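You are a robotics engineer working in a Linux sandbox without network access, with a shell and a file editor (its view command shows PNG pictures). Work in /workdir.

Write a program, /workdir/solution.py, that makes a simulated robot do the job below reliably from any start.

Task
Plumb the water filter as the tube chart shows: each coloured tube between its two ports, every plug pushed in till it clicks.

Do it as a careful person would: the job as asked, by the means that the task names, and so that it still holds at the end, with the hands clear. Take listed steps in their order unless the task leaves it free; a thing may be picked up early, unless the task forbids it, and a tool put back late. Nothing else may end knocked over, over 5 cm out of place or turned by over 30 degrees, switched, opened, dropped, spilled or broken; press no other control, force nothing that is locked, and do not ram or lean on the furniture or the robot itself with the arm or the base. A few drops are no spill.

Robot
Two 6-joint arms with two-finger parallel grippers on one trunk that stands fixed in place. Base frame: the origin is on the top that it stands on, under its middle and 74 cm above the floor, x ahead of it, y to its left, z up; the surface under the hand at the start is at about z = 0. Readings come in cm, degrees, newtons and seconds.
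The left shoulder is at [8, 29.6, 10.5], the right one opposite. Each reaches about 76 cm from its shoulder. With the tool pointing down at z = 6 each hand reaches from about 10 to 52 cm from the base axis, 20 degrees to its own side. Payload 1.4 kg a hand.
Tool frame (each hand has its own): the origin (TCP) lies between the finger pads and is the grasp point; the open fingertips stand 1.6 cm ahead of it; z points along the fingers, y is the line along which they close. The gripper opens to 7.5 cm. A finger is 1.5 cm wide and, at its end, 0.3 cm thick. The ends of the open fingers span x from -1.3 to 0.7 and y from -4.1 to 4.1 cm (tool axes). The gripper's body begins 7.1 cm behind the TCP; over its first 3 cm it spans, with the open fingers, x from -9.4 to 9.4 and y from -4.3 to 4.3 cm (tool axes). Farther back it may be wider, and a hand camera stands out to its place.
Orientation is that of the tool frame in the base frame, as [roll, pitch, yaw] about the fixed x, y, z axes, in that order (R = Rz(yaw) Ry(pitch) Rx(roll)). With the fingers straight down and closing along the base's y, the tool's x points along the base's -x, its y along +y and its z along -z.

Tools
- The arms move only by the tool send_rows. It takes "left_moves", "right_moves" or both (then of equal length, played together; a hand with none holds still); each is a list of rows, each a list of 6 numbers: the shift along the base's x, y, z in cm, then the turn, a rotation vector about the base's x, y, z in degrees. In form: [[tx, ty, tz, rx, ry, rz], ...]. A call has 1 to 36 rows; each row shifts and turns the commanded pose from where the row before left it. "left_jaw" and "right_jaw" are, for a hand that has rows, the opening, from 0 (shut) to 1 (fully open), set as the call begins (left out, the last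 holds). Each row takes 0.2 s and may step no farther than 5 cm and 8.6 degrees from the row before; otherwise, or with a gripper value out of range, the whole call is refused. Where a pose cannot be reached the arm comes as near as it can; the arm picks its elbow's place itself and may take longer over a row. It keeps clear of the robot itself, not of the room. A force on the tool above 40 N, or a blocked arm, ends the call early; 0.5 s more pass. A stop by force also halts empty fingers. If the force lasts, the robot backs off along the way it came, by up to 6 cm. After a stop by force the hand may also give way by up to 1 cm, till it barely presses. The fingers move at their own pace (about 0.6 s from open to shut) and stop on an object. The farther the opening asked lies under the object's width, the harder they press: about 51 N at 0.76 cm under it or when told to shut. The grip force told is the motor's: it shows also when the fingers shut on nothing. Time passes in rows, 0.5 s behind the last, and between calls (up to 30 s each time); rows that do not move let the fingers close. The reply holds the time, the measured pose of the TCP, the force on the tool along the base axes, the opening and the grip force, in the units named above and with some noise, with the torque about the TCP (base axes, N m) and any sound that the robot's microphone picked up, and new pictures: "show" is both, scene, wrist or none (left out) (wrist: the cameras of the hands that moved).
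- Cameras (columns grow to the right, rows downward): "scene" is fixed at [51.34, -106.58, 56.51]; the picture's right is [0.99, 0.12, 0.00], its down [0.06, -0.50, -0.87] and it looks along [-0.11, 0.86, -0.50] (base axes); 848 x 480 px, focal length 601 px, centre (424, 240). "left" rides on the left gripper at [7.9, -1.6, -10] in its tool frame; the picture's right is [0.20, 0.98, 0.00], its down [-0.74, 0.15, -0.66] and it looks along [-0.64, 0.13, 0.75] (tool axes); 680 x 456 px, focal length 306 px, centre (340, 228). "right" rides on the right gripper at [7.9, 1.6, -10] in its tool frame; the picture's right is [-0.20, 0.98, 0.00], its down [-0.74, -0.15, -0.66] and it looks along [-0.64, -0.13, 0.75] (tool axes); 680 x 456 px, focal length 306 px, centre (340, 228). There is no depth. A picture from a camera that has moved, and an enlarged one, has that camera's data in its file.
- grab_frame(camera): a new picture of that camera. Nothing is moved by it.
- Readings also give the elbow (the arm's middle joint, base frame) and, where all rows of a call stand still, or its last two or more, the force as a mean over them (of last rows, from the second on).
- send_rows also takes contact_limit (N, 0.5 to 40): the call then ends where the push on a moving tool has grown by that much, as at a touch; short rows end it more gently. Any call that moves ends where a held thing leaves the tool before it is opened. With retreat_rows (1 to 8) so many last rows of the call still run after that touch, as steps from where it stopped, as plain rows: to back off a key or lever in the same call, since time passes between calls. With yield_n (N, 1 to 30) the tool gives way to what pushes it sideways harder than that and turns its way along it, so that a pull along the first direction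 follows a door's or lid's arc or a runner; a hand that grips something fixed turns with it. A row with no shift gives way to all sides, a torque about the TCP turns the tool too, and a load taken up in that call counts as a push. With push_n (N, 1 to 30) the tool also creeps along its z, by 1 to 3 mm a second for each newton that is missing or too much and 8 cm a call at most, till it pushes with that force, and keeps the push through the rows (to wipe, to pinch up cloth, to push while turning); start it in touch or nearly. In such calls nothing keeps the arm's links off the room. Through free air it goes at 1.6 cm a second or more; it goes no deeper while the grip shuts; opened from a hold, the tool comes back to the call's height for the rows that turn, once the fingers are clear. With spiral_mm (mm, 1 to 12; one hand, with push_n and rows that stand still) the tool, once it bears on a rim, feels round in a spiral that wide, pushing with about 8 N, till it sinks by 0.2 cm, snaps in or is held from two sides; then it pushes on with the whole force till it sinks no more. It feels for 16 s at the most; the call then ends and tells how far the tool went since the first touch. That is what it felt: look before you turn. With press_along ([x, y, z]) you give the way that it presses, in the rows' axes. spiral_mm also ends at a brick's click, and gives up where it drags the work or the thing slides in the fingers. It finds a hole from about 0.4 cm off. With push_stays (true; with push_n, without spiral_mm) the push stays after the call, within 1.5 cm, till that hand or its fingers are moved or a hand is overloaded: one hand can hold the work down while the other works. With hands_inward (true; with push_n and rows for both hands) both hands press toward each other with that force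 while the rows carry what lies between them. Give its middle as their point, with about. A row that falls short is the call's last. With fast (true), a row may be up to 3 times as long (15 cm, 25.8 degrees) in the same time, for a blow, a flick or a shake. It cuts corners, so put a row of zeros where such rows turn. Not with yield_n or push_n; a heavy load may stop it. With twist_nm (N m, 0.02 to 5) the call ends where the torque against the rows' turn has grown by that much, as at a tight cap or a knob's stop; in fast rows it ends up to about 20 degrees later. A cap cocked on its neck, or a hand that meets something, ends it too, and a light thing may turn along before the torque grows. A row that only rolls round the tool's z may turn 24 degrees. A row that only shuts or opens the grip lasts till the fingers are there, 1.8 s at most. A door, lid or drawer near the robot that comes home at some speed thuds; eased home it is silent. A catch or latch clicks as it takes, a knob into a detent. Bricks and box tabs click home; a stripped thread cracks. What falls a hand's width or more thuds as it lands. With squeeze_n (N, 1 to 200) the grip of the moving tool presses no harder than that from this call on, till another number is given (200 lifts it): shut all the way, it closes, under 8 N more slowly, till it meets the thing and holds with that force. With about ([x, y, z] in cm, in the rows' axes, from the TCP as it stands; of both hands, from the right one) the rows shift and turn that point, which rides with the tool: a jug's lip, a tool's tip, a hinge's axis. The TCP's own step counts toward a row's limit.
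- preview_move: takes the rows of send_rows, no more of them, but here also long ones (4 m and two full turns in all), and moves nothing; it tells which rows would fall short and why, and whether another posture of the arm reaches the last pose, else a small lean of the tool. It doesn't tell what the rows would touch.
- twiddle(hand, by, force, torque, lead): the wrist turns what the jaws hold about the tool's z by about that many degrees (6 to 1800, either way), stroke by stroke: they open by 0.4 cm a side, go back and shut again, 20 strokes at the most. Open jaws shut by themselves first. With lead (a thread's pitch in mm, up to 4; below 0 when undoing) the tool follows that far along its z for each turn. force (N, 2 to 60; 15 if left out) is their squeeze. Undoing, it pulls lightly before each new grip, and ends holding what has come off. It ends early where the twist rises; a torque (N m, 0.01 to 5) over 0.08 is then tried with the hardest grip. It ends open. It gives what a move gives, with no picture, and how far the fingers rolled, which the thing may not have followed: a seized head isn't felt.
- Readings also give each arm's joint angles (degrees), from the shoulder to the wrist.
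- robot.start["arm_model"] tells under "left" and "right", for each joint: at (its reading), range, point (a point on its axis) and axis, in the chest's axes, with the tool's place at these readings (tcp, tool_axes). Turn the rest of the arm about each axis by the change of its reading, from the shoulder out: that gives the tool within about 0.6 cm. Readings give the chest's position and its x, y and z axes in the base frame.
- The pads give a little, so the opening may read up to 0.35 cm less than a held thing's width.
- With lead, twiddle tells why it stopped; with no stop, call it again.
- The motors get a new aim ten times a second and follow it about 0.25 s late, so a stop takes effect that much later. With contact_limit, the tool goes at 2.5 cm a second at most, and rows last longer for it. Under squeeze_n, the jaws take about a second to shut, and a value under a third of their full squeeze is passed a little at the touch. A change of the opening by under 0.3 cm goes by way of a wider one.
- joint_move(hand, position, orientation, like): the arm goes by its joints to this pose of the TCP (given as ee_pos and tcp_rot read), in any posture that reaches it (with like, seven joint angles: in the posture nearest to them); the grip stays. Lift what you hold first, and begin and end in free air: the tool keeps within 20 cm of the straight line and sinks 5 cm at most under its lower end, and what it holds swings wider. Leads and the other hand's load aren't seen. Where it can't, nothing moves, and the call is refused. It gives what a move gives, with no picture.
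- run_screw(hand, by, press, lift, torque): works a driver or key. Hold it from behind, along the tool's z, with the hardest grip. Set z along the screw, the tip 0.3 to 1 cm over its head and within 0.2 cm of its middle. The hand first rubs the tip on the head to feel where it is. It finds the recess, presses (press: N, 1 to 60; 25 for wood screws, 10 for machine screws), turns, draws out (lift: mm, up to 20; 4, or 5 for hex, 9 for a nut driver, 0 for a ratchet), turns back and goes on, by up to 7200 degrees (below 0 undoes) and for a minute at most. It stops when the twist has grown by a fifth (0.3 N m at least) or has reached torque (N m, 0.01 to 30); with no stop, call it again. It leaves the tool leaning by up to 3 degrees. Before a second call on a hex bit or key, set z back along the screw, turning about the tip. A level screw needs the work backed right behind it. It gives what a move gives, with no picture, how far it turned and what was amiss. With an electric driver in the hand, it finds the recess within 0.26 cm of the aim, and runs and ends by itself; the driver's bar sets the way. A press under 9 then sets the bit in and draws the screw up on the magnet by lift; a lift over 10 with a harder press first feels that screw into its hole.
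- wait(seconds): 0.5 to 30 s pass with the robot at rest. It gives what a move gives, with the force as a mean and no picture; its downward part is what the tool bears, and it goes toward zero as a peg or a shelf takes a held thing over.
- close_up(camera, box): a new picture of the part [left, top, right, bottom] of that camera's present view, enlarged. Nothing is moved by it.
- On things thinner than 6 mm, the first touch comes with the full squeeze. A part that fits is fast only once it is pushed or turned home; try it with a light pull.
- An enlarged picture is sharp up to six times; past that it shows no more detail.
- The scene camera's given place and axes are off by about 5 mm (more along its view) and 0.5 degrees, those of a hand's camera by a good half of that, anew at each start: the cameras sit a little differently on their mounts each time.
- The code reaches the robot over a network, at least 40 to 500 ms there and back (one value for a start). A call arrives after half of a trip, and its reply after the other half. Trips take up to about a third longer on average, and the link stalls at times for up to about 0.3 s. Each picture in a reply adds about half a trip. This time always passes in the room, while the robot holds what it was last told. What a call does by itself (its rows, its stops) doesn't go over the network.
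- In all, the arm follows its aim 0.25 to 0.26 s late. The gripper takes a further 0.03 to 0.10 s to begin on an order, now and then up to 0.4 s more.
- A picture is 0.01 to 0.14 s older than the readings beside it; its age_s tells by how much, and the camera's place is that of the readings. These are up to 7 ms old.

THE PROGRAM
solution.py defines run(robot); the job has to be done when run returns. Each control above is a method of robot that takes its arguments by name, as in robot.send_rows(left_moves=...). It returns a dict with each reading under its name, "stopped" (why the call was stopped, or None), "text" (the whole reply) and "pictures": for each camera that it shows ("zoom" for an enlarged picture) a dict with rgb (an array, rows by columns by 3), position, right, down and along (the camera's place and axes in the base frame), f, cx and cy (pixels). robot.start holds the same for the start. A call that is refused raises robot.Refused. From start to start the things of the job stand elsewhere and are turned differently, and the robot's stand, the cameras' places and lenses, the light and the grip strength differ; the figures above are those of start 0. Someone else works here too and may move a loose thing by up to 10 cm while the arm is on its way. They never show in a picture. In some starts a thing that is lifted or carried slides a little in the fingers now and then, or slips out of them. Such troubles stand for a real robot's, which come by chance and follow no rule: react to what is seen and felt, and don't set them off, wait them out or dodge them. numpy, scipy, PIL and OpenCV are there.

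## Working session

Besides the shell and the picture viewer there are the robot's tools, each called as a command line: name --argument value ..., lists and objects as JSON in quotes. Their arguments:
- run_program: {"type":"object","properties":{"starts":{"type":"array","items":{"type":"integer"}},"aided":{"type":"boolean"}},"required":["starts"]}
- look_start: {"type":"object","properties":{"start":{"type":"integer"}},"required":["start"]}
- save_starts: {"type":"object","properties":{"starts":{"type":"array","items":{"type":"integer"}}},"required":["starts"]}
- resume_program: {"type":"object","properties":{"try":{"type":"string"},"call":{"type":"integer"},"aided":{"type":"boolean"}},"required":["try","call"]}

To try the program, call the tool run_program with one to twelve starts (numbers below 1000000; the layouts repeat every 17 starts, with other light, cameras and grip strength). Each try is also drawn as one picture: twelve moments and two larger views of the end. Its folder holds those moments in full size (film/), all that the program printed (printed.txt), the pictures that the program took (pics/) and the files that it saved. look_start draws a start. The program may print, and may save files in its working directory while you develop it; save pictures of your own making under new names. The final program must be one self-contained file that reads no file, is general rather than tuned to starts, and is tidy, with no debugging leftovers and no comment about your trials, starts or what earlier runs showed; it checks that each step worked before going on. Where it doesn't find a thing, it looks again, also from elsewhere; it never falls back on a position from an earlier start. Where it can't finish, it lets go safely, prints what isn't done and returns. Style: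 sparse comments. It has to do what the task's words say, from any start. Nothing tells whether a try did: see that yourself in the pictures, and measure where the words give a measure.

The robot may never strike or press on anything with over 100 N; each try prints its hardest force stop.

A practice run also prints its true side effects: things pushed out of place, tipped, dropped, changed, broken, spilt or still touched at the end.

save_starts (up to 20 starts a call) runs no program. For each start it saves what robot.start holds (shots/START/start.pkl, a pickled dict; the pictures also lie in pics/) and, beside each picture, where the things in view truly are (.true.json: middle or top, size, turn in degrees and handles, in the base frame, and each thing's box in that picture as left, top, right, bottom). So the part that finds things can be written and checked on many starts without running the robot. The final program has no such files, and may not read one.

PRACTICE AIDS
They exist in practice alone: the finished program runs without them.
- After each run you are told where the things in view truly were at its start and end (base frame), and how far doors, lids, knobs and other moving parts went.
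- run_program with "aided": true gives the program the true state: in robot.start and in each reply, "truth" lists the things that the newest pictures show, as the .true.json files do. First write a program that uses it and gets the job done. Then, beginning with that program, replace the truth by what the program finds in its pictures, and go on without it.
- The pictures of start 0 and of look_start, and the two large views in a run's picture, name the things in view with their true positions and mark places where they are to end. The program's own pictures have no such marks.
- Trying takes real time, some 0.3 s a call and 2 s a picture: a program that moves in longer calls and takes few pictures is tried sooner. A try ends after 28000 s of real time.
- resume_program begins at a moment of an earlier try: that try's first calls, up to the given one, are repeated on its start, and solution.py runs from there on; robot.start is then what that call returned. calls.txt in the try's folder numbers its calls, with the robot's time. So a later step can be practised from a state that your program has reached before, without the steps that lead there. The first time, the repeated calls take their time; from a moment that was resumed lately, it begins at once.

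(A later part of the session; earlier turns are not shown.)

run_program --starts '[12]' --aided true

```text
start 12: the program ran to its end; ended at 8 s after 7 calls; force stops 0; side effects: none; picture: runs/003_start12/film.png
truly, at the start (base frame, cm): red tube middle [38.8, -61.3, 0.4]; red tube plug middle [35.1, -52.9, 0.8], turned 11.0 degrees; red tube plug middle [39.4, -52.2, 0.8], turned -171.0 degrees; orange tube middle [44.9, 11.9, 0.4]; orange tube plug middle [46.3, 1.9, 0.8], turned -168.0 degrees; orange tube plug middle [51.1, 3.9, 0.8], turned 34.0 degrees; yellow tube middle [13.8, -53.3, 0.4]; yellow tube plug middle [17.7, -44.0, 0.8], turned 168.0 degrees; green tube middle [20.3, 8.1, 0.4]; green tube plug middle [19.3, -2.1, 0.8], turned -176.0 degrees; green tube plug middle [24.5, -1.3, 0.8], turned 15.0 degrees; blue tube middle [32.7, 4.4, 0.5]; blue tube plug middle [32.5, -2.9, 0.8], turned -164.0 degrees; blue tube plug middle [37.4, -1.1, 0.8], turned 24.0 degrees; black tube middle [50.6, -62.3, 0.6]; black tube plug middle [51.0, -52.4, 0.8], turned -57.0 degrees
truly, at the end (base frame, cm): red tube middle [38.8, -61.3, 0.4]; red tube plug middle [35.1, -52.9, 0.8], turned 11.0 degrees; red tube plug middle [39.4, -52.2, 0.8], turned -171.0 degrees; orange tube middle [44.9, 11.9, 0.4]; orange tube plug middle [46.3, 1.9, 0.8], turned -168.0 degrees; orange tube plug middle [51.1, 3.9, 0.8], turned 34.0 degrees; yellow tube middle [13.8, -53.3, 0.4]; yellow tube plug middle [12.5, -43.3, 0.8], turned -3.0 degrees; yellow tube plug middle [17.7, -44.0, 0.8], turned 168.0 degrees; green tube middle [20.3, 8.1, 0.4]; green tube plug middle [19.3, -2.1, 0.8], turned -176.0 degrees; green tube plug middle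 [24.5, -1.3, 0.8], turned 15.0 degrees; blue tube middle [32.7, 4.4, 0.5]; blue tube plug middle [32.5, -2.9, 0.8], turned -164.0 degrees; blue tube plug middle [37.4, -1.1, 0.8], turned 24.0 degrees; black tube middle [50.6, -62.3, 0.6]
s)', "right joints allow a turn about the tool's z of": [110.0, -130.0], 'chest position': [0.01, -0.01, 10.5], 'chest axes': [[1.0, 0.0, 0.0], [0.0, 1.0, 0.0], [0.0, 0.0, 1.0]], 'truth': [{'name': 'red tube', 'centre': [38.8, -61.3, 0.4], 'corners': [[39.9, -54.3, 0.8], [35.4, -55.0, 0.8], [38.6, -67.1, 0.3], [41.1, -66.9, 0.3]], 'top_z': 0.8}, {'name': 'red tube plug', 'centre': [35.1, -52.9, 0.8], 'size': [1.5, 1.4, 4.6], 'yaw': 11.0, 'tilt': 90, 'foot_top_z': [0.0, 1.5]}, {'name': 'red tube plug', 'centre': [39.4, -52.2, 0.8], 'size': [1.5, 1.4, 4.6], 'yaw': -171.0, 'tilt': 90, 'foot_top_z': [0.0, 1.5]}, {'name': 'orange tube', 'centre': [44.9, 11.9, 0.4], 'corners': [[44.9, 17.8, 0.3], [40.9, 16.0, 0.3], [45.5, 4.0, 0.8], [50.3, 6.0, 0.8]], 'top_z': 0.8}, {'name': 'orange tube plug', 'centre': [46.3, 1.9, 0.8], 'size': [1.5, 1.4, 4.6], 'yaw': -168.0, 'tilt': 90, 'foot_top_z': [0.0, 1.5]}, {'name': 'orange tube plug', 'centre': [51.1, 3.9, 0.8], 'size': [1.5, 1.4, 4.6], 'yaw': 34.0, 'tilt': 90, 'foot_top_z': [0.0, 1.5]}, {'name': 'yellow tube', 'centre': [13.8, -53.3, 0.4], 'corners': [[12.2, -45.5, 0.8], [11.2, -59.1, 0.3], [14.8, -59.5, 0.3], [17.4, -46.2, 0.8]], 'top_z': 0.8}, {'name': 'yellow tube plug', 'centre': [12.5, -43.3, 0.8], 'size': [1.5, 1.4, 4.6], 'yaw': -3.0, 'tilt': 90, 'foot_top_z': [0.0, 1.5]}, {'name': 'yellow tube plug', 'centre': [17.7, -44.0, 0.8], 'size': [1.5, 1.4, 4.6], 'yaw': 168.0, 'tilt': 90, 'foot_top_z': [0.0, 1.5]}, {'name': 'green tube', 'centre': [20.3, 8.1, 0.4], 'corners': [[21.3, 14.8, 0.3], [18.0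, 14.3, 0.3], [19.0, 0.0, 0.8], [24.1, 0.9, 0.8]], 'top_z': 0.8}, {'name': 'green tube plug', 'centre': [19.3, -2.1, 0.8], 'size': [1.5, 1.4, 4.6], 'yaw': -176.0, 'tilt': 90, 'foot_top_z': [0.0, 1.5]}, {'name': 'green tube plug', 'centre': [24.5, -1.3, 0.8], 'size': [1.5, 1.4, 4.6], 'yaw': 15.0, 'tilt': 90, 'foot_top_z': [0.0, 1.5]}, {'name': 'blue tube', 'centre': [32.7, 4.4, 0.5], 'corners': [[33.6, 7.8, 0.3], [29.8, 6.4, 0.3], [31.8, -0.8, 0.8], [36.7, 1.0, 0.8]], 'top_z': 0.8}, {'name': 'blue tube plug', 'centre': [32.5, -2.9, 0.8], 'size': [1.5, 1.4, 4.6], 'yaw': -164.0, 'tilt': 90, 'foot_top_z': [0.0, 1.5]}, {'name': 'blue tube plug', 'centre': [37.4, -1.1, 0.8], 'size': [1.5, 1.4, 4.6], 'yaw': 24.0, 'tilt': 90, 'foot_top_z': [0.0, 1.5]}, {'name': 'black tube', 'centre': [50.6, -62.3, 0.6], 'corners': [[51.4, -54.5, 0.7], [48.3, -54.8, 0.7], [49.7, -68.8, 0.4], [53.3, -68.1, 0.4]], 'top_z': 0.8}]}
0.10424447059631348
```

```bash
cd /workdir/runs/003_start12; ls -R . | head -60; cut -c1-900 printed.txt; cat calls.txt | cut -c1-200
```

```text
.:
calls.txt
film
film.png
pics
printed.txt
solution.py

./film:
00_0s.png
01_0s.png
02_5s.png
03_5s.png
04_5s.png
05_5s.png
06_8s.png
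07_8s.png
08_8s.png
09_8s.png
10_8s.png
11_8s.png

./pics:
000_left.json
000_left.png
000_right.json
000_right.png
000_scene.json
000_scene.png
001_zoom.json
001_zoom.png
002_zoom.json
002_zoom.png
004_right.json
004_right.png
004_scene.json
004_scene.png
005_zoom.json
005_zoom.png
007_right.json
007_right.png
007_scene.json
007_scene.png
/workdir/runs/003_start12 ['.link', 'solution.py', 'printed.txt', 'pics'] 3.13.15 (main, Aug  5 2026, 12:25:43) [GCC 15.3.0] 2 solution.py
['Refused', 'start']
[{'name': 'red tube', 'centre': [38.8, -61.3, 0.4], 'corners': [[39.9, -54.3, 0.8], [35.4, -55.0, 0.8], [38.6, -67.1, 0.3], [41.1, -66.9, 0.3]], 'top_z': 0.8}, {'name': 'red tube plug', 'centre': [35.1, -52.9, 0.8], 'size': [1.5, 1.4, 4.6], 'yaw': 11.0, 'tilt': 90, 'foot_top_z': [0.0, 1.5]}, {'name': 'red tube plug', 'centre': [39.4, -52.2, 0.8], 'size': [1.5, 1.4, 4.6], 'yaw': -171.0, 'tilt': 90, 'foot_top_z': [0.0, 1.5]}, {'name': 'orange tube', 'centre': [44.9, 11.9, 0.4], 'corners': [[44.9, 17.8, 0.3], [40.9, 16.0, 0.3], [45.5, 4.0, 0.8], [50.3, 6.0, 0.8]], 'top_z': 0.8}, {'name': 'orange tube plug', 'centre': [46.3, 1.9, 0.8], 'size': [1.5, 1.4, 4.6], 'yaw': -168.0, 'tilt': 90, 'foot_top_z': [0.0, 1.5]}, {'name': 'orange tube plug', 'centre': [51.1, 3.9, 0.8], 'size': [1.5, 1.4, 4.6], 'yaw': 34.0, 'tilt': 90, 'foot_top_z': [0.0, 1.5]}, {'name': 'yellow tube', 'centre': [13.8, -53.3,
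{'stopped': None, 'text': '2.29 times; it has an f, cx and cy of its own', '2.29 times; it has an f, cx and cy of its own': '', 'truth': [{'name': 'red tube', 'centre': [38.8, -61.3, 0.4], 'corners': [[39.9, -54.3, 0.8], [35.4, -55.0, 0.8], [38.6, -67.1, 0.3], [41.1, -66.9, 0.3]], 'top_z': 0.8}, {'name': 'red tube plug', 'centre': [35.1, -52.9, 0.8], 'size': [1.5, 1.4, 4.6], 'yaw': 11.0, 'tilt': 90, 'foot_top_z': [0.0, 1.5]}, {'name': 'red tube plug', 'centre': [39.4, -52.2, 0.8], 'size': [1.5, 1.4, 4.6], 'yaw': -171.0, 'tilt': 90, 'foot_top_z': [0.0, 1.5]}, {'name': 'orange tube', 'centre': [44.9, 11.9, 0.4], 'corners': [[44.9, 17.8, 0.3], [40.9, 16.0, 0.3], [45.5, 4.0, 0.8], [50.3, 6.0, 0.8]], 'top_z': 0.8}, {'name': 'orange tube plug', 'centre': [46.3, 1.9, 0.8], 'size': [1.5, 1.4, 4.6], 'yaw': -168.0, 'tilt': 90, 'foot_top_z': [0.0, 1.5]}, {'name': 'orange tube plug', 'centre': [51.1
zoom {'position': array([ -9.5 ,  -1.66, 113.14]), 'right': array([-0.4206, -0.9073,  0.    ]), 'down': array([-0.8171,  0.3788, -0.4345]), 'along': array([ 0.3942, -0.1827, -0.9007]), 'f': 1507.2, 'cx': 364.6, 'cy': 228.6, 'age_s': 0.075, 'rgb': (480, 848, 3)}
zoom {'position': array([ -9.5 ,  -1.66, 113.14]), 'right': array([-0.4206, -0.9073,  0.    ]), 'down': array([-0.8171,  0.3788, -0.4345]), 'along': array([ 0.3942, -0.1827, -0.9007]), 'f': 3516.8, 'cx': 925.3, 'cy': -186.7, 'age_s': 0.113, 'rgb': (480, 848, 3)}
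{'stopped': None, 'text': "time: 5.0\nleft_ee_pos: [39.83, 29.65, 11.73]\nleft_tcp_rot: [-179.7, -0.5, -180.0]\nleft_wrist_force: [0.6, 0.2, 0.6]\nleft_mean force: [0.22, 0.4, -0.09]\nleft_torque: [-0.02, -0.01, 0.0]\nleft_grip_width: 7.51\nleft_finger_force: 0.1\nleft_joint angles: [0.4, 25.2, 0.0, 75.6, 79.7, 89.7, 0.4]\nleft_elbow: [19.18, 30.12, 34.15]\nright_ee_pos: [30.98, -26.64, 16.43]\nright_tcp_rot: [-179.6, 0.2, -180.0]\nright_wrist_force: [-0.3, 0.7, -0.7]\nright_mean force: [-1.58, -0.15, -0.96]\nright_torque: [0.06, -0.01, 0.01]\nright_grip_width: 7.49\nright_finger_force: 0.0\nright_joint angles: [6.8, 5.6, 0.0, 89.8, 84.5, 90.4, 6.8]\nright_elbow: [10.35, -29.36, 36.73]\nright joints allow a turn about the tool's z of: [110.0, -130.0]\nchest position: [0.01, -0.01, 10.5]\nchest axes: [[1.0, 0.0, 0.0], [0.0, 1.0, 0.0], [0.0, 0.0, 1.0]]", 'time': 5.0, 'left_ee_pos': [39.83,
zoom {'position': array([ 23.  , -25.01,  26.44]), 'right': array([ 0.2049,  0.9787, -0.0065]), 'down': array([ 0.7364, -0.1498,  0.6597]), 'along': array([ 0.6448, -0.14  , -0.7515]), 'f': 1040.7, 'cx': 340.0, 'cy': 605.4, 'age_s': 0.027, 'rgb': (456, 680, 3)}
{'stopped': None, 'text': 'right hand would fall short: row 1 (row 1: joint 4 at its end (1 is at the shoulder); short by 2.9 cm and 36.0 degrees; no clear posture reaches the last pose from here)', 'right hand would fall short': 'row 1 (row 1: joint 4 at its end (1 is at the shoulder); short by 2.9 cm and 36.0 degrees; no clear posture reaches the last pose from here)', 'truth': [{'name': 'red tube', 'centre': [38.8, -61.3, 0.4], 'corners': [[39.9, -54.3, 0.8], [35.4, -55.0, 0.8], [38.6, -67.1, 0.3], [41.1, -66.9, 0.3]], 'top_z': 0.8}, {'name': 'red tube plug', 'centre': [35.1, -52.9, 0.8], 'size': [1.5, 1.4, 4.6], 'yaw': 11.0, 'tilt':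 90, 'foot_top_z': [0.0, 1.5]}, {'name': 'red tube plug', 'centre': [39.4, -52.2, 0.8], 'size': [1.5, 1.4, 4.6], 'yaw': -171.0, 'tilt': 90, 'foot_top_z': [0.0, 1.5]}, {'name': 'orange tube', 'centre': [44.9, 11.9, 0.4], 'corners': [[44.9, 17.8, 0.3], [40.9
{'stopped': None, 'text': "time: 7.5\nleft_ee_pos: [39.83, 29.64, 11.73]\nleft_tcp_rot: [-179.7, -0.5, -180.0]\nleft_wrist_force: [1.0, 0.3, -0.9]\nleft_torque: [-0.01, -0.01, 0.01]\nleft_grip_width: 7.51\nleft_finger_force: 0.1\nleft_joint angles: [0.4, 25.2, 0.0, 75.6, 79.7, 89.7, 0.4]\nleft_elbow: [19.18, 30.12, 34.15]\nright_ee_pos: [37.73, -26.54, 16.21]\nright_tcp_rot: [-179.2, 0.6, 179.9]\nright_wrist_force: [-1.6, 1.3, -1.4]\nright_torque: [-0.01, -0.04, -0.03]\nright_grip_width: 1.55\nright_finger_force: 0.0\nright_joint angles: [5.9, 20.8, 0.0, 71.3, 87.4, 90.9, 6.0]\nright_elbow: [17.57, -28.77, 35.05]\nright hand out of reach, approached as far as the arm can: row 8 (row 8: joint 4 at its end (1 is at the shoulder); short by 1.1 cm and 0.0 degrees)\nright joints allow a turn about the tool's z of: [110.0, -130.0]\nchest position: [0.01, -0.01, 10.5]\nchest axes: [[1.0, 0.0, 0
0.10424447059631348
1 0.1 s close_up
2 0.3 s close_up
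3 1.5 s send_rows
4 5.0 s send_rows
5 5.2 s close_up
6 5.3 s preview_move
7 7.5 s send_rows
```

View /workdir/runs/003_start12/pics/001_zoom.png

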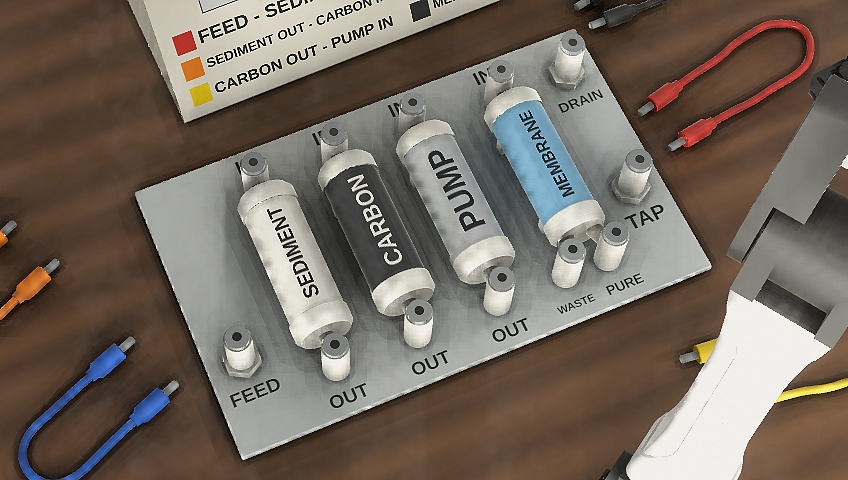

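View /workdir/runs/003_start12/pics/002_zoom.png

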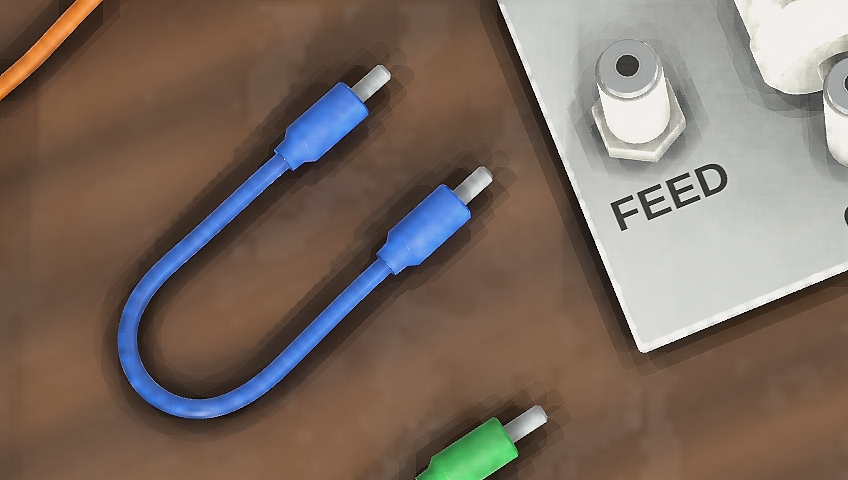

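View /workdir/runs/003_start12/pics/004_right.png

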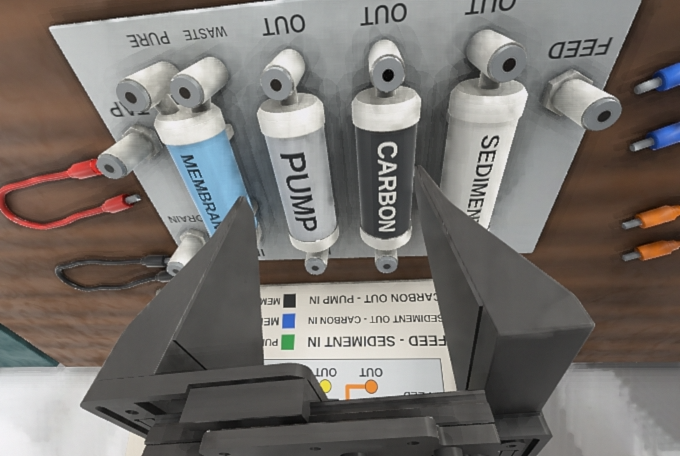

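View /workdir/runs/003_start12/pics/005_zoom.png

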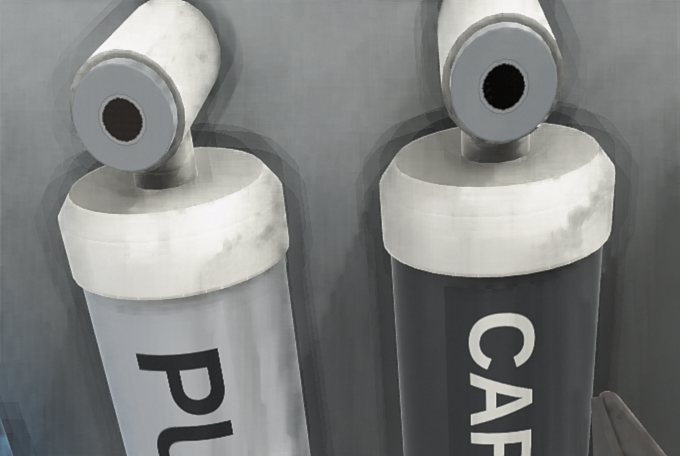

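View /workdir/runs/003_start12/pics/007_right.png

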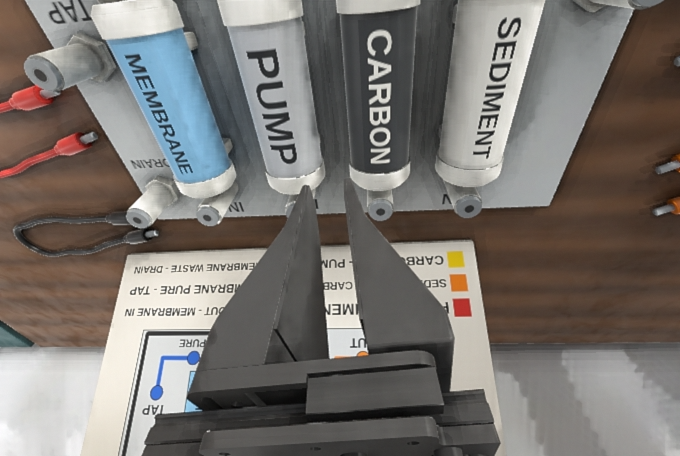

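```bash
mkdir -p /workdir/dev && cd /workdir/dev
python3 - <<'EOF'
import pickle,numpy as np
from scipy.spatial.transform import Rotation as Rot
np.set_printoptions(precision=3,suppress=True,linewidth=200)
for s in [0,1,5,7]:
  st=pickle.load(open(f'../shots/{s}/start.pkl','rb'))
  for h in ['left','right']:
    m=st['arm_model'][h]
    P=np.array(m['point']);A=np.array(m['axis']);q=np.array(m['at'])
    # bring to reference q0
    q0=np.array([0,0,0,90,90,90,0.])
    T=np.eye(4);Ps=[];As=[]
    for i in range(7):
        Ps.append(T[:3,:3]@P[i]+T[:3,3]);As.append(T[:3,:3]@A[i])
        R=Rot.from_rotvec(A[i]*np.radians(q0[i]-q[i])).as_matrix()
        M=np.eye(4);M[:3,:3]=R;M[:3,3]=P[i]-R@P[i];T=T@M
    print(s,h,np.array(Ps)[[1,3,4,5,6]].ravel(),T[:3,:3]@m['tcp']+T[:3,3])
    if s==0: print(np.array(As),(T[:3,:3]@np.array(m['tool_axes']).T))
EOF
```

```text
0 left [ 7.998 30.     0.     8.005 29.994 26.399 32.499 30.001 32.401 36.45  29.999 24.999 32.494 30.002 21.471] [28.093 29.999  8.377]
[[ 0.  0. -1.]
 [-0.  1.  0.]
 [ 0.  0.  0.]
 [-0.  1. -0.]
 [-0.  1.  0.]
 [ 1.  0. -0.]
 [ 0. -0.  1.]] [[-1. -0. -0.]
 [-0.  1.  0.]
 [ 0.  0. -1.]]
0 right [  7.995 -29.996   0.      7.996 -29.994  26.4    32.501 -29.994  32.409  36.448 -29.996  25.014  32.497 -29.996  21.479] [ 28.1   -29.995   8.38 ]
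[[ 0.  0.  1.]
 [-0.  1.  0.]
 [ 0.  0.  0.]
 [-0.  1.  0.]
 [-0.  1.  0.]
 [-1. -0. -0.]
 [ 0.  0. -1.]] [[-1. -0.  0.]
 [-0.  1.  0.]
 [-0.  0. -1.]]
1 left [ 8.    29.994 -0.     7.999 29.994 26.398 32.505 29.994 32.402 36.455 30.002 25.003 32.502 30.001 21.471] [28.102 29.997  8.373]
1 right [  7.998 -29.992   0.      8.001 -29.993  26.401  32.499 -30.002  32.408  36.45  -29.996  25.005  32.5   -29.996  21.477] [ 28.1   -29.997   8.375]
5 left [ 8.    29.994 -0.     8.    30.    26.399 32.5   30.001 32.402 36.452 29.998 25.005 32.502 29.998 21.471] [28.098 29.998  8.371]
5 right [  8.    -29.993   0.      7.993 -29.995  26.403  32.502 -29.994  32.401  36.453 -29.998  25.004  32.501 -29.994  21.47 ] [ 28.099 -30.003   8.369]
7 left [ 8.    29.996  0.     7.996 30.001 26.406 32.494 29.994 32.402 36.454 29.995 25.008 32.497 29.996 21.472] [28.104 29.994  8.372]
7 right [  8.    -30.002   0.      7.997 -30.002  26.405  32.501 -29.995  32.404  36.45  -29.998  25.001  32.5   -30.     21.472] [ 28.096 -30.      8.374]
```

```bash
cd /workdir/dev; cat > kin.py <<'EOF'
import numpy as np
from scipy.spatial.transform import Rotation as Rot

BASE = {'left': np.array([6., 30., 10.5]), 'right': np.array([6., -30., 10.5])}
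UPPER, FORE, FORE_ANGLE = 26.4, np.hypot(24.5, 6.0), np.degrees(np.arctan2(6.0, 24.5))
WRIST, TOOL_X, TOOL_Z = 7.4, 4.4, 16.63
Q_LO = np.array([-148., -88, 2, -88, 2, -118])
Q_HI = np.array([148., 118, 175, 88, 178, 118])
DOWN = np.diag([-1., 1., -1.])


def unit(v):
    v = np.asarray(v, float)
    return v / np.maximum(np.linalg.norm(v, axis=-1, keepdims=True), 1e-12)


def rotv(v):
    return Rot.from_rotvec(np.radians(v)).as_matrix()


def rotvec(R):
    return np.degrees(Rot.from_matrix(R).as_rotvec())


def pose(R, p):
    T = np.eye(4)
    T[:3, :3], T[:3, 3] = R, p
    return T


def inv(T):
    return pose(T[:3, :3].T, -T[:3, :3].T @ T[:3, 3])


def apply(T, P):
    return np.asarray(P, float) @ T[:3, :3].T + T[:3, 3]


def fk(hand, q):
    """Tool pose for joint angles counted as on the right arm."""
    a, f = np.radians(q[1]), np.radians(q[1] + q[2] - FORE_ANGLE)
    phi = q[1] + q[2] + q[3]
    R1 = rotv([0, 0, q[0]])
    w = np.array([2 + UPPER * np.sin(a) + FORE * np.sin(f) + WRIST * np.sin(np.radians(phi)), 0,
                  UPPER * np.cos(a) + FORE * np.cos(f) + WRIST * np.cos(np.radians(phi))])
    R = R1 @ rotv([0, phi - 180, 0]) @ rotv([90 - q[4], 0, 0]) @ rotv([0, 0, -q[5]]) @ DOWN
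    return pose(R, BASE[hand] + R1 @ w + R @ [TOOL_X, 0, TOOL_Z])


def ik(hand, T):
    """Joint angles (elbow up) for tool poses of shape (..., 4, 4); nan where out of reach."""
    x, z = T[..., :3, 0], T[..., :3, 2]
    w = T[..., :3, 3] - TOOL_X * x - TOOL_Z * z - BASE[hand]
    q1 = np.arctan2(w[..., 1], w[..., 0])
    c, s = np.cos(q1), np.sin(q1)
    zr, zt = c * z[..., 0] + s * z[..., 1], -s * z[..., 0] + c * z[..., 1]
    xr, xt = c * x[..., 0] + s * x[..., 1], -s * x[..., 0] + c * x[..., 1]
    phi = np.arctan2(zr, z[..., 2]) % (2 * np.pi)
    side = np.arcsin(np.clip(zt, -1, 1))
    along = np.sin(phi) * xr + np.cos(phi) * x[..., 2]
    q6 = np.arctan2(xt * np.cos(side) - along * np.sin(side), np.cos(phi) * xr - np.sin(phi) * x[..., 2])
    r = np.hypot(w[..., 0], w[..., 1]) - 2 - WRIST * np.sin(phi)
    h = w[..., 2] - WRIST * np.cos(phi)
    with np.errstate(invalid='ignore'):
        bend = np.arccos((r * r + h * h - UPPER ** 2 - FORE ** 2) / (2 * UPPER * FORE))
    q2 = np.degrees(np.arctan2(r, h) - np.arctan2(FORE * np.sin(bend), UPPER + FORE * np.cos(bend)))
    q3 = np.degrees(bend) + FORE_ANGLE
    return np.stack([np.degrees(q1), q2, q3, np.degrees(phi) - q2 - q3, 90 - np.degrees(side), np.degrees(q6)], -1)


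def margin(q):
    """Degrees to the nearest joint limit; the straight elbow counts as one."""
    m = np.minimum(q - Q_LO, Q_HI - q)
    m[..., 2] = np.minimum(m[..., 2], q[..., 2] - FORE_ANGLE - 10)
    return np.nan_to_num(m, nan=-99).min(-1)
EOF
python3 - <<'EOF'
import pickle,numpy as np
from kin import *
np.set_printoptions(precision=2,suppress=True,linewidth=200)
for s in [0,1,5]:
  st=pickle.load(open(f'../shots/{s}/start.pkl','rb'))
  for h in ['left','right']:
    T=pose(Rot.from_euler('xyz',st[h+'_tcp_rot'],degrees=True).as_matrix(),st[h+'_ee_pos'])
    q=ik(h,T);print(h,q,st[h+'_joint angles'],np.abs(fk(h,q)-T).max())
rng=np.random.default_rng(0)
for i in range(5):
    q=np.array([20,30,100,20,60,50])+rng.normal(size=6)*15;print(ik('right',fk('right',q))-q)
EOF
```

```text
left [-11.29   3.87 101.91  74.38  90.24 -11.29] [11.2, 3.8, 0.0, 102.0, 74.3, 89.7, 11.2] 3.552713678800501e-15
right [-62.    21.29  80.06  77.99  90.46 -61.9 ] [-62.0, 21.3, 0.0, 80.1, 78.0, 90.5, -61.9] 1.0658141036401503e-14
left [-0.41 25.15 78.45 77.01 90.3  -0.41] [0.4, 25.1, 0.0, 78.4, 77.1, 89.7, 0.4] 8.881784197001252e-15
right [-58.5    1.62 103.92  75.13  90.53 -58.5 ] [-58.5, 1.6, 0.0, 103.9, 75.2, 90.5, -58.5] 1.4210854715202004e-14
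left [-0.42 25.04 77.74 77.82 90.3  -0.32] [0.4, 25.1, 0.0, 77.7, 77.9, 89.7, 0.3] 1.2434497875801753e-14
right [ 0.35 25.63 73.57 81.6  89.79  0.45] [0.4, 25.6, 0.0, 73.6, 81.6, 89.8, 0.5] 7.105427357601002e-15
[ 0.  0. -0.  0. -0. -0.]
[ 0. -0.  0. -0.  0. -0.]
[-0.  0.  0. -0. -0.  0.]
[-0.  0.  0.  0.  0.  0.]
[ 0.  0. -0.  0. -0. -0.]
```

```bash
cd /workdir/dev; cat > xl.py <<'EOF'
from kin import *
import pickle
np.set_printoptions(precision=2,suppress=True,linewidth=200)
def meas(r,h): return pose(Rot.from_euler('xyz',r[h+'_tcp_rot'],degrees=True).as_matrix(),r[h+'_ee_pos'])
def project(p,P):
    d=np.asarray(P,float)-p['position']; z=d@p['along']
    return np.stack([p['cx']+p['f']*(d@p['right'])/z,p['cy']+p['f']*(d@p['down'])/z],-1)
class X:
    def __init__(s,robot):
        s.rb=robot; s.r=robot.start; s.log=[]
    def T(s,h='right'): return meas(s.r,h)
    def call(s,name,**k):
        r=getattr(s.rb,name)(**k)
        if 'time' in r: s.r=r
        s.log.append((name,k,r)); return r
    def rows(s,A,B,step=3.,turn=6.):
        d=B[:3,3]-A[:3,3]; v=rotvec(B[:3,:3]@A[:3,:3].T)
        n=int(max(1,np.ceil(np.linalg.norm(d)/step),np.ceil(np.linalg.norm(v)/turn)))
        return [list(map(float,np.r_[d,v]/n))]*n
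    def go(s,B,h='right',jaw=None,step=3.,turn=6.,rest=1,quiet=False,**k):
        rows=s.rows(s.T(h),B,step,turn)+[[0.]*6]*rest
        while rows:
            kk=dict(k) if len(rows)<=36 else {a:b for a,b in k.items() if a!='show'}
            if jaw is not None: kk[h+'_jaw']=jaw
            r=s.call('send_rows',**{h+'_moves':rows[:36]},**kk); rows=rows[36:]
            if r['stopped']: break
        T=s.T(h)
        if not quiet: print('go',B[:3,3],'err',T[:3,3]-B[:3,3],rotvec(T[:3,:3]@B[:3,:3].T),'F',r[h+'_wrist_force'],'w',r[h+'_grip_width'],r['stopped'],[l for l in r['text'].split('\n') if not l.startswith(('left_','right_','chest','time','right joints','left joints'))])
        return r
    def zoom(s,cam,p,P,half):
        u=project(p,P); H,W=p['rgb'].shape[:2]; hx=half*W/H
        u=np.clip(u,[hx,half],[W-hx,H-half])
        return s.call('close_up',camera=cam,box=[int(u[0]-hx),int(u[1]-half),int(u[0]+hx),int(u[1]+half)])
    def save(s): pickle.dump(s.log,open('log.pkl','wb'))
EOF
cd ..; cat > solution.py <<'EOF'
import sys; sys.path.insert(0,'/workdir/dev')
from xl import *
def run(robot):
    x=X(robot); sc=robot.start['pictures']['scene']
    c=sc['position']; p=np.array([22,-66,13.])
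    d=unit((p-c)*[1,1,0])
    yaw=np.degrees(np.arctan2(d[1],d[0]))-90
    # tool y along the view
    R=rotv([0,0,yaw])@DOWN
    x.go(pose(R,p)); x.go(pose(R,p)); x.go(pose(R,p))
    x.zoom('scene',sc,p+[0,0,10],130)
    x.zoom('scene',sc,p+[0,0,4],70)
    x.go(pose(R,p),jaw=0.2,rest=3)
    x.zoom('scene',sc,p+[0,0,4],70)
    R=rotv([0,0,yaw+90])@DOWN
    x.go(pose(R,p));x.go(pose(R,p))
    x.zoom('scene',sc,p+[0,0,10],130)
    x.go(pose(R,p),jaw=1,rest=3)
    x.zoom('scene',sc,p+[0,0,10],130)
    R=rotv([0,0,yaw-90])@DOWN
    x.go(pose(rotv([0,0,yaw])@DOWN,p));x.go(pose(R,p),jaw=.2);x.go(pose(R,p))
    x.zoom('scene',sc,p+[0,0,10],130)
    for i in range(4):
        r=x.call('send_rows',right_moves=[[0,0,0,0,0,0]]); print(r['right_ee_pos'])
    for k in range(3):
      for sg in (1,-1):
        for i in range(5):
            m=[0]*6; m[k]=0.1*sg
            r=x.call('send_rows',right_moves=[m]); print(k,sg,r['right_ee_pos'],r['right_tcp_rot'],r['time'])
    x.save()
EOF
```

```text
(no output)
```

run_program --starts '[16]' --aided true

```text
start 16: the program ran to its end; ended at 47 s after 50 calls; force stops 0; side effects: none; picture: runs/004_start16/film.png
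truly, at the start (base frame, cm): red tube middle [34.3, -63.3, 0.4]; red tube plug middle [35.6, -54.0, 0.8], turned -20.0 degrees; red tube plug middle [40.3, -56.2, 0.8], turned 152.0 degrees; orange tube middle [46.9, 10.8, 0.4]; orange tube plug middle [46.3, 0.8, 0.8], turned -179.0 degrees; orange tube plug middle [51.4, 1.8, 0.8], turned 22.0 degrees; yellow tube middle [21.7, -65.0, 0.4]; yellow tube plug middle [17.2, -55.9, 0.8], turned 16.0 degrees; yellow tube plug middle [22.3, -54.9, 0.8], turned -173.0 degrees; green tube middle [27.0, 13.0, 0.4]; green tube plug middle [23.5, 3.4, 0.8], turned 169.0 degrees; blue tube middle [40.7, 7.2, 0.5]; blue tube plug middle [42.3, 0.1, 0.8], turned -4.0 degrees; black tube middle [50.4, -66.2, 0.4]; black tube plug middle [45.7, -57.1, 0.8], turned 17.0 degrees; black tube plug middle [50.8, -55.9, 0.8], turned -172.0 degrees
truly, at the end (base frame, cm): red tube middle [34.3, -63.3, 0.4]; red tube plug middle [35.6, -54.0, 0.8], turned -20.0 degrees; red tube plug middle [40.3, -56.2, 0.8], turned 152.0 degrees; orange tube middle [46.9, 10.8, 0.4]; orange tube plug middle [46.3, 0.8, 0.8], turned -179.0 degrees; orange tube plug middle [51.4, 1.8, 0.8], turned 22.0 degrees; yellow tube middle [21.7, -65.0, 0.4]; yellow tube plug middle [17.2, -55.9, 0.8], turned 16.0 degrees; yellow tube plug middle [22.3, -54.9, 0.8], turned -173.0 degrees; green tube middle [27.0, 13.0, 0.4]; green tube plug middle [23.5, 3.4, 0.8], turned 169.0 degrees; blue tube middle [40.7, 7.2, 0.5]; blue tube plug middle [42.3, 0.1, 0.8], turned -4.0 degrees; black tube middle [50.4, -66.2, 0.4]; black tube plug middle [45.7, -57.1, 0.8], turned 17.0 degrees; black tube plug middle [50.8, -55.9, 0.8], turned -172.0 degrees
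6, -1.8, 1.1] w 1.46 None []
go [ 22. -66.  13.] err [ 0.07  0.03 -0.07] [-0.19  0.13  0.21] F [0.0, 0.6, -0.4] w 1.46 None []
go [ 22. -66.  13.] err [0.03 0.06 0.02] [-0.05  0.09  0.11] F [0.3, 0.7, -0.9] w 7.51 None []
go [ 22. -66.  13.] err [0.03 0.18 0.19] [-1.21 -0.28 37.31] F [0.9, -1.7, 0.5] w 7.51 None ['right hand out of reach, approached as far as the arm can: row 10 (row 10: joint 4 at its end (1 is at the shoulder); short by 0.3 cm and 3.0 degrees)']
go [ 22. -66.  13.] err [0.   0.38 0.01] [ -1.14   0.56 112.91] F [0.3, -0.3, -1.2] w 1.49 None ['right hand out of reach, approached as far as the arm can: row 3 (row 3: joint 4 at its end (1 is at the shoulder); short by 0.3 cm and 3.0 degrees)']
go [ 22. -66.  13.] err [ 0.07 -0.05 -0.29] [ 0.53  0.07 -0.09] F [0.8, -0.9, 1.0] w 1.49 None []
[22.07, -66.04, 12.71]
[22.07, -66.04, 12.71]
[22.06, -66.04, 12.7]
[22.06, -66.04, 12.7]
0 1 [22.09, -66.04, 12.7] [-179.5, -0.3, 29.1] 24.0
0 1 [22.1, -66.01, 12.7] [-179.4, -0.3, 29.1] 24.8
0 1 [22.13, -66.03, 12.73] [-179.5, -0.3, 29.0] 25.5
0 1 [22.27, -66.02, 12.79] [-179.5, -0.2, 29.0] 26.3
0 1 [22.28, -66.05, 12.81] [-179.6, -0.2, 28.9] 27.1
0 -1 [22.18, -66.19, 12.88] [-179.8, -0.2, 28.8] 27.8
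0 -1 [22.16, -66.13, 12.83] [-179.7, -0.2, 28.8] 28.6
0 -1 [22.2, -66.03, 12.72] [-179.5, -0.2, 28.8] 29.5
0 -1 [22.05, -66.08, 12.69] [-179.5, -0.2, 28.7] 30.3
0 -1 [22.03, -66.07, 12.74] [-179.5, -0.2, 28.7] 31.0
1 1 [22.0, -65.97, 12.71] [-179.5, -0.2, 28.7] 31.8
1 1 [21.98, -65.92, 12.68] [-179.4, -0.3, 28.7] 32.6
1 1 [21.92, -65.75, 12.62] [-179.4, -0.3, 28.7] 33.3
1 1 [21.89, -65.64, 12.67] [-179.4, -0.3, 28.7] 34.1
1 1 [21.91, -65.54, 12.7] [-179.4, -0.3, 28.7] 34.9
1 -1 [21.88, -65.53, 12.67] [-179.3, -0.3, 28.7] 35.6
1 -1 [21.95, -65.66, 12.86] [-179.7, -0.2, 28.7] 36.5
1 -1 [21.9, -65.69, 12.87] [-179.7, -0.2, 28.7] 37.3
1 -1 [21.9, -65.79, 12.93] [-179.9, -0.2, 28.7] 38.0
1 -1 [21.88, -66.0, 12.88] [-180.0, -0.1, 28.7] 38.8
2 1 [21.87, -66.11, 13.01] [-180.0, -0.1, 28.7] 39.5
2 1 [21.86, -66.05, 13.15] [-180.0, -0.2, 28.7] 40.3
2 1 [21.89, -66.06, 13.18] [-180.0, -0.1, 28.7] 41.1
2 1 [21.89, -66.06, 13.18] [-180.0, -0.1, 28.7] 41.8
2 1 [21.87, -66.03, 13.25] [-179.9, -0.2, 28.7] 42.6
2 -1 [21.91, -66.01, 13.24] [-179.9, -0.2, 28.7] 43.4
2 -1 [21.93, -65.99, 13.24] [-180.0, -0.2, 28.8] 44.2
2 -1 [21.89, -65.99, 13.1] [-179.8, -0.2, 28.7] 45.0
2 -1 [21.91, -65.96, 12.99] [-179.8, -0.2, 28.8] 45.7
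2 -1 [21.89, -65.99, 12.9] [-179.8, -0.2, 28.7] 46.5
```

```bash
cd /workdir/runs/004_start16; head -8 printed.txt; ls pics | grep zoom.png; python3 -c "
from PIL import Image
import glob
f=sorted(glob.glob('pics/*zoom.png'))
W=Image.new('RGB',(848*2,480*3))
for i,s in enumerate(f): W.paste(Image.open(s),((i%2)*848,(i//2)*480))
W.save('/workdir/pics/a.png')"
```

```text
go [ 22. -66.  13.] err [-0.7   0.66 -0.25] [-0.61 -0.18 11.61] F [0.0, 0.8, -0.6] w 7.49 None ['right hand out of reach, approached as far as the arm can: row 10 (row 10: joint 4 at its end (1 is at the shoulder); short by 0.6 cm and 6.0 degrees)']
go [ 22. -66.  13.] err [-0.54  0.65 -0.26] [-0.61 -0.17  8.71] F [-0.2, 1.7, -1.0] w 7.49 None ['right hand out of reach, approached as far as the arm can: row 1 (row 1: joint 4 at its end (1 is at the shoulder); short by 0.4 cm and 3.0 degrees)']
go [ 22. -66.  13.] err [-0.39  0.57 -0.26] [-0.78 -0.26  6.61] F [-0.2, 0.2, 0.0] w 7.49 None ['right hand out of reach, approached as far as the arm can: row 1 (row 1: joint 4 at its end (1 is at the shoulder); short by 0.3 cm and 2.0 degrees)']
go [ 22. -66.  13.] err [-0.34  0.55 -0.28] [-0.79 -0.25  5.01] F [1.8, -3.2, 1.1] w 1.46 None ['right hand out of reach, approached as far as the arm can: row 1 (row 1: joint 4 at its end (1 is at the shoulder); short by 0.4 cm and 2.0 degrees)']
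go [ 22. -66.  13.] err [-0.29 -0.27 -0.38] [ 0.26  0.14 -0.69] F [1.6, -1.8, 1.1] w 1.46 None []
go [ 22. -66.  13.] err [ 0.07  0.03 -0.07] [-0.19  0.13  0.21] F [0.0, 0.6, -0.4] w 1.46 None []
go [ 22. -66.  13.] err [0.03 0.06 0.02] [-0.05  0.09  0.11] F [0.3, 0.7, -0.9] w 7.51 None []
go [ 22. -66.  13.] err [0.03 0.18 0.19] [-1.21 -0.28 37.31] F [0.9, -1.7, 0.5] w 7.51 None ['right hand out of reach, approached as far as the arm can: row 10 (row 10: joint 4 at its end (1 is at the shoulder); short by 0.3 cm and 3.0 degrees)']
004_zoom.png
005_zoom.png
008_zoom.png
011_zoom.png
014_zoom.png
019_zoom.png
```

View /workdir/pics/a.png

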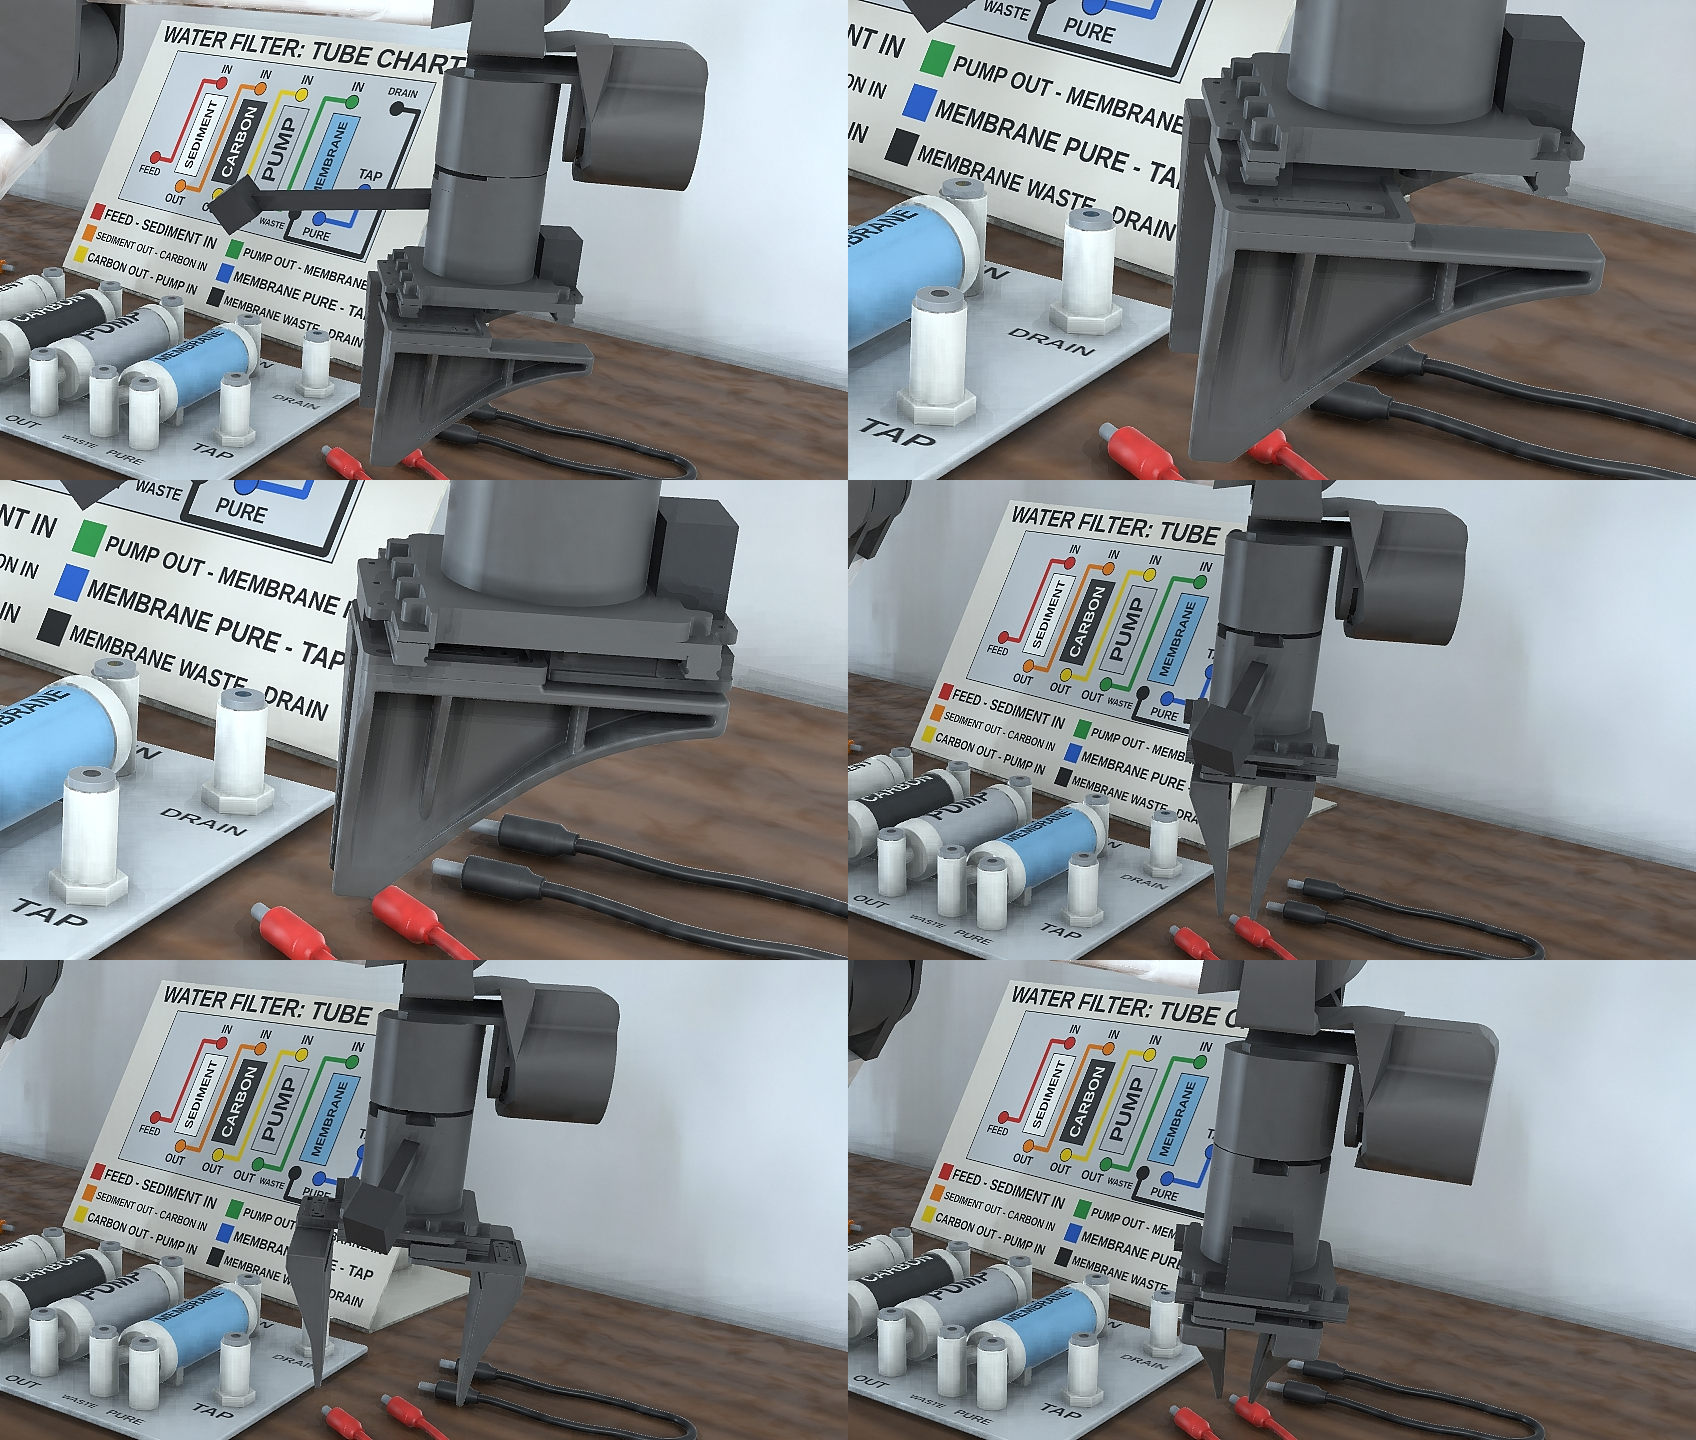

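```bash
cd /workdir/dev; cat > m1.py <<'EOF'
from xl import *
import json
def cam(f):
    p=json.load(open(f)); return {k:np.array(v) if isinstance(v,list) else v for k,v in p.items()}
def ray(p,u):
    u=np.asarray(u,float)
    return p['along']+((u[...,0:1]-p['cx'])*p['right']+(u[...,1:2]-p['cy'])*p['down'])/p['f']
def onz(p,u,z):
    d=ray(p,u); return p['position']+d*(z-p['position'][2])/d[...,2:3]
if __name__=='__main__':
    p=cam('../runs/003_start12/pics/001_zoom.json')
    U=[(236,337),(336,343),(418,311),(500,277),(571,248),(616,232),(637,159),(572,41),(500,72),(412,103),(333,133),(254,162)]
    C=onz(p,[(135,189),(575,29),(710,267),(244,457)],0.5); P=onz(p,U,6.1)
    c=C.mean(0); ex=unit(C[0]+C[1]-C[2]-C[3]); ey=np.cross([0,0,1],ex)
    print(c,ex); M=np.array([ex,ey,[0,0,1]])
    print((C-c)@M.T); print((P-c)@M.T)
    log=pickle.load(open('../runs/004_start16/log.pkl','rb'))
    T=meas(log[6][2],'right'); p=log[7][2]['pictures']['zoom']
    def ony(u,y):
        d=ray(p,u)@T[:3,:3]; o=apply(inv(T),p['position']); return o+d*(y-o[1])/d[...,1:2]
    print(apply(inv(T),p['position']))
    print('tip',ony([(333,413),(352,412)],-0.9))
    print('slope',ony([(450,347),(520,300),(600,272),(715,254),(727,222),(358,200)],-2))
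    print('body',ony([(390,140),(735,148),(722,195),(738,42),(650,110),(445,100)],-3))
    T=meas(log[2][2],'right'); p=log[3][2]['pictures']['zoom']
    print('cam',ony([(209,208),(244,175),(272,203),(238,236),(430,198)],1))
    print('motor',ony([(575,180),(690,190),(707,60),(440,80),(560,80)],0))
EOF
python3 m1.py
```

```text
[ 37.92 -28.69   0.5 ] [ 1.   -0.03  0.  ]
[[ 12.65  20.58   0.  ]
 [ 12.56 -20.58   0.  ]
 [-12.51 -20.47   0.  ]
 [-12.7   20.47   0.  ]]
[[ -5.39  17.9    5.6 ]
 [ -8.81  11.06   5.6 ]
 [ -8.83   4.26   5.6 ]
 [ -8.69  -2.76   5.6 ]
 [ -8.61  -8.94   5.6 ]
 [ -8.74 -12.83   5.6 ]
 [ -3.57 -17.36   5.6 ]
 [  8.56 -17.53   5.6 ]
 [  8.16 -10.67   5.6 ]
 [  8.28  -2.75   5.6 ]
 [  8.2    4.3    5.6 ]
 [  8.2   11.19   5.6 ]]Traceback (most recent call last):
  File "/workdir/dev/m1.py", line 18, in <module>
    T=meas(log[6][2],'right'); p=log[7][2]['pictures']['zoom']
  File "/workdir/dev/xl.py", line 4, in meas
    def meas(r,h): return pose(Rot.from_euler('xyz',r[h+'_tcp_rot'],degrees=True).as_matrix(),r[h+'_ee_pos'])
                                                    ~^^^^^^^^^^^^^^
KeyError: 'right_tcp_rot'
```

```bash
cd /workdir/dev; sed -i "s/T=meas(log\[6\]\[2\],'right'); p=log\[7\]/T=meas(log[6][2] if 'time' in log[6][2] else log[5][2],'right'); p=[l for l in log if l[0]=='close_up'][2:3][0:1][0:1][0];p=[0,0,0,0,0,0,0,p][7]/" m1.py; python3 m1.py | tail -22
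```

```text
slope [[-1.4  -2.   -1.85]
 [-3.21 -2.   -3.39]
 [-5.3  -2.   -4.34]
 [-8.29 -2.   -5.02]
 [-8.51 -2.   -5.97]
 [ 1.4  -2.   -6.15]]
body [[  0.69  -3.    -8.26]
 [ -8.29  -3.    -8.4 ]
 [ -8.1   -3.    -7.06]
 [ -8.07  -3.   -11.31]
 [ -6.03  -3.    -9.37]
 [ -0.7   -3.    -9.45]]
cam [[ 10.57   1.   -11.55]
 [  8.72   1.   -13.4 ]
 [  7.19   1.   -11.9 ]
 [  8.98   1.   -10.02]
 [ -1.05   1.   -12.33]]
motor [[ -8.04   0.   -13.63]
 [-13.61   0.   -13.21]
 [-13.58  -0.   -19.65]
 [ -1.03   0.   -18.62]
 [ -6.82   0.   -18.65]]
```

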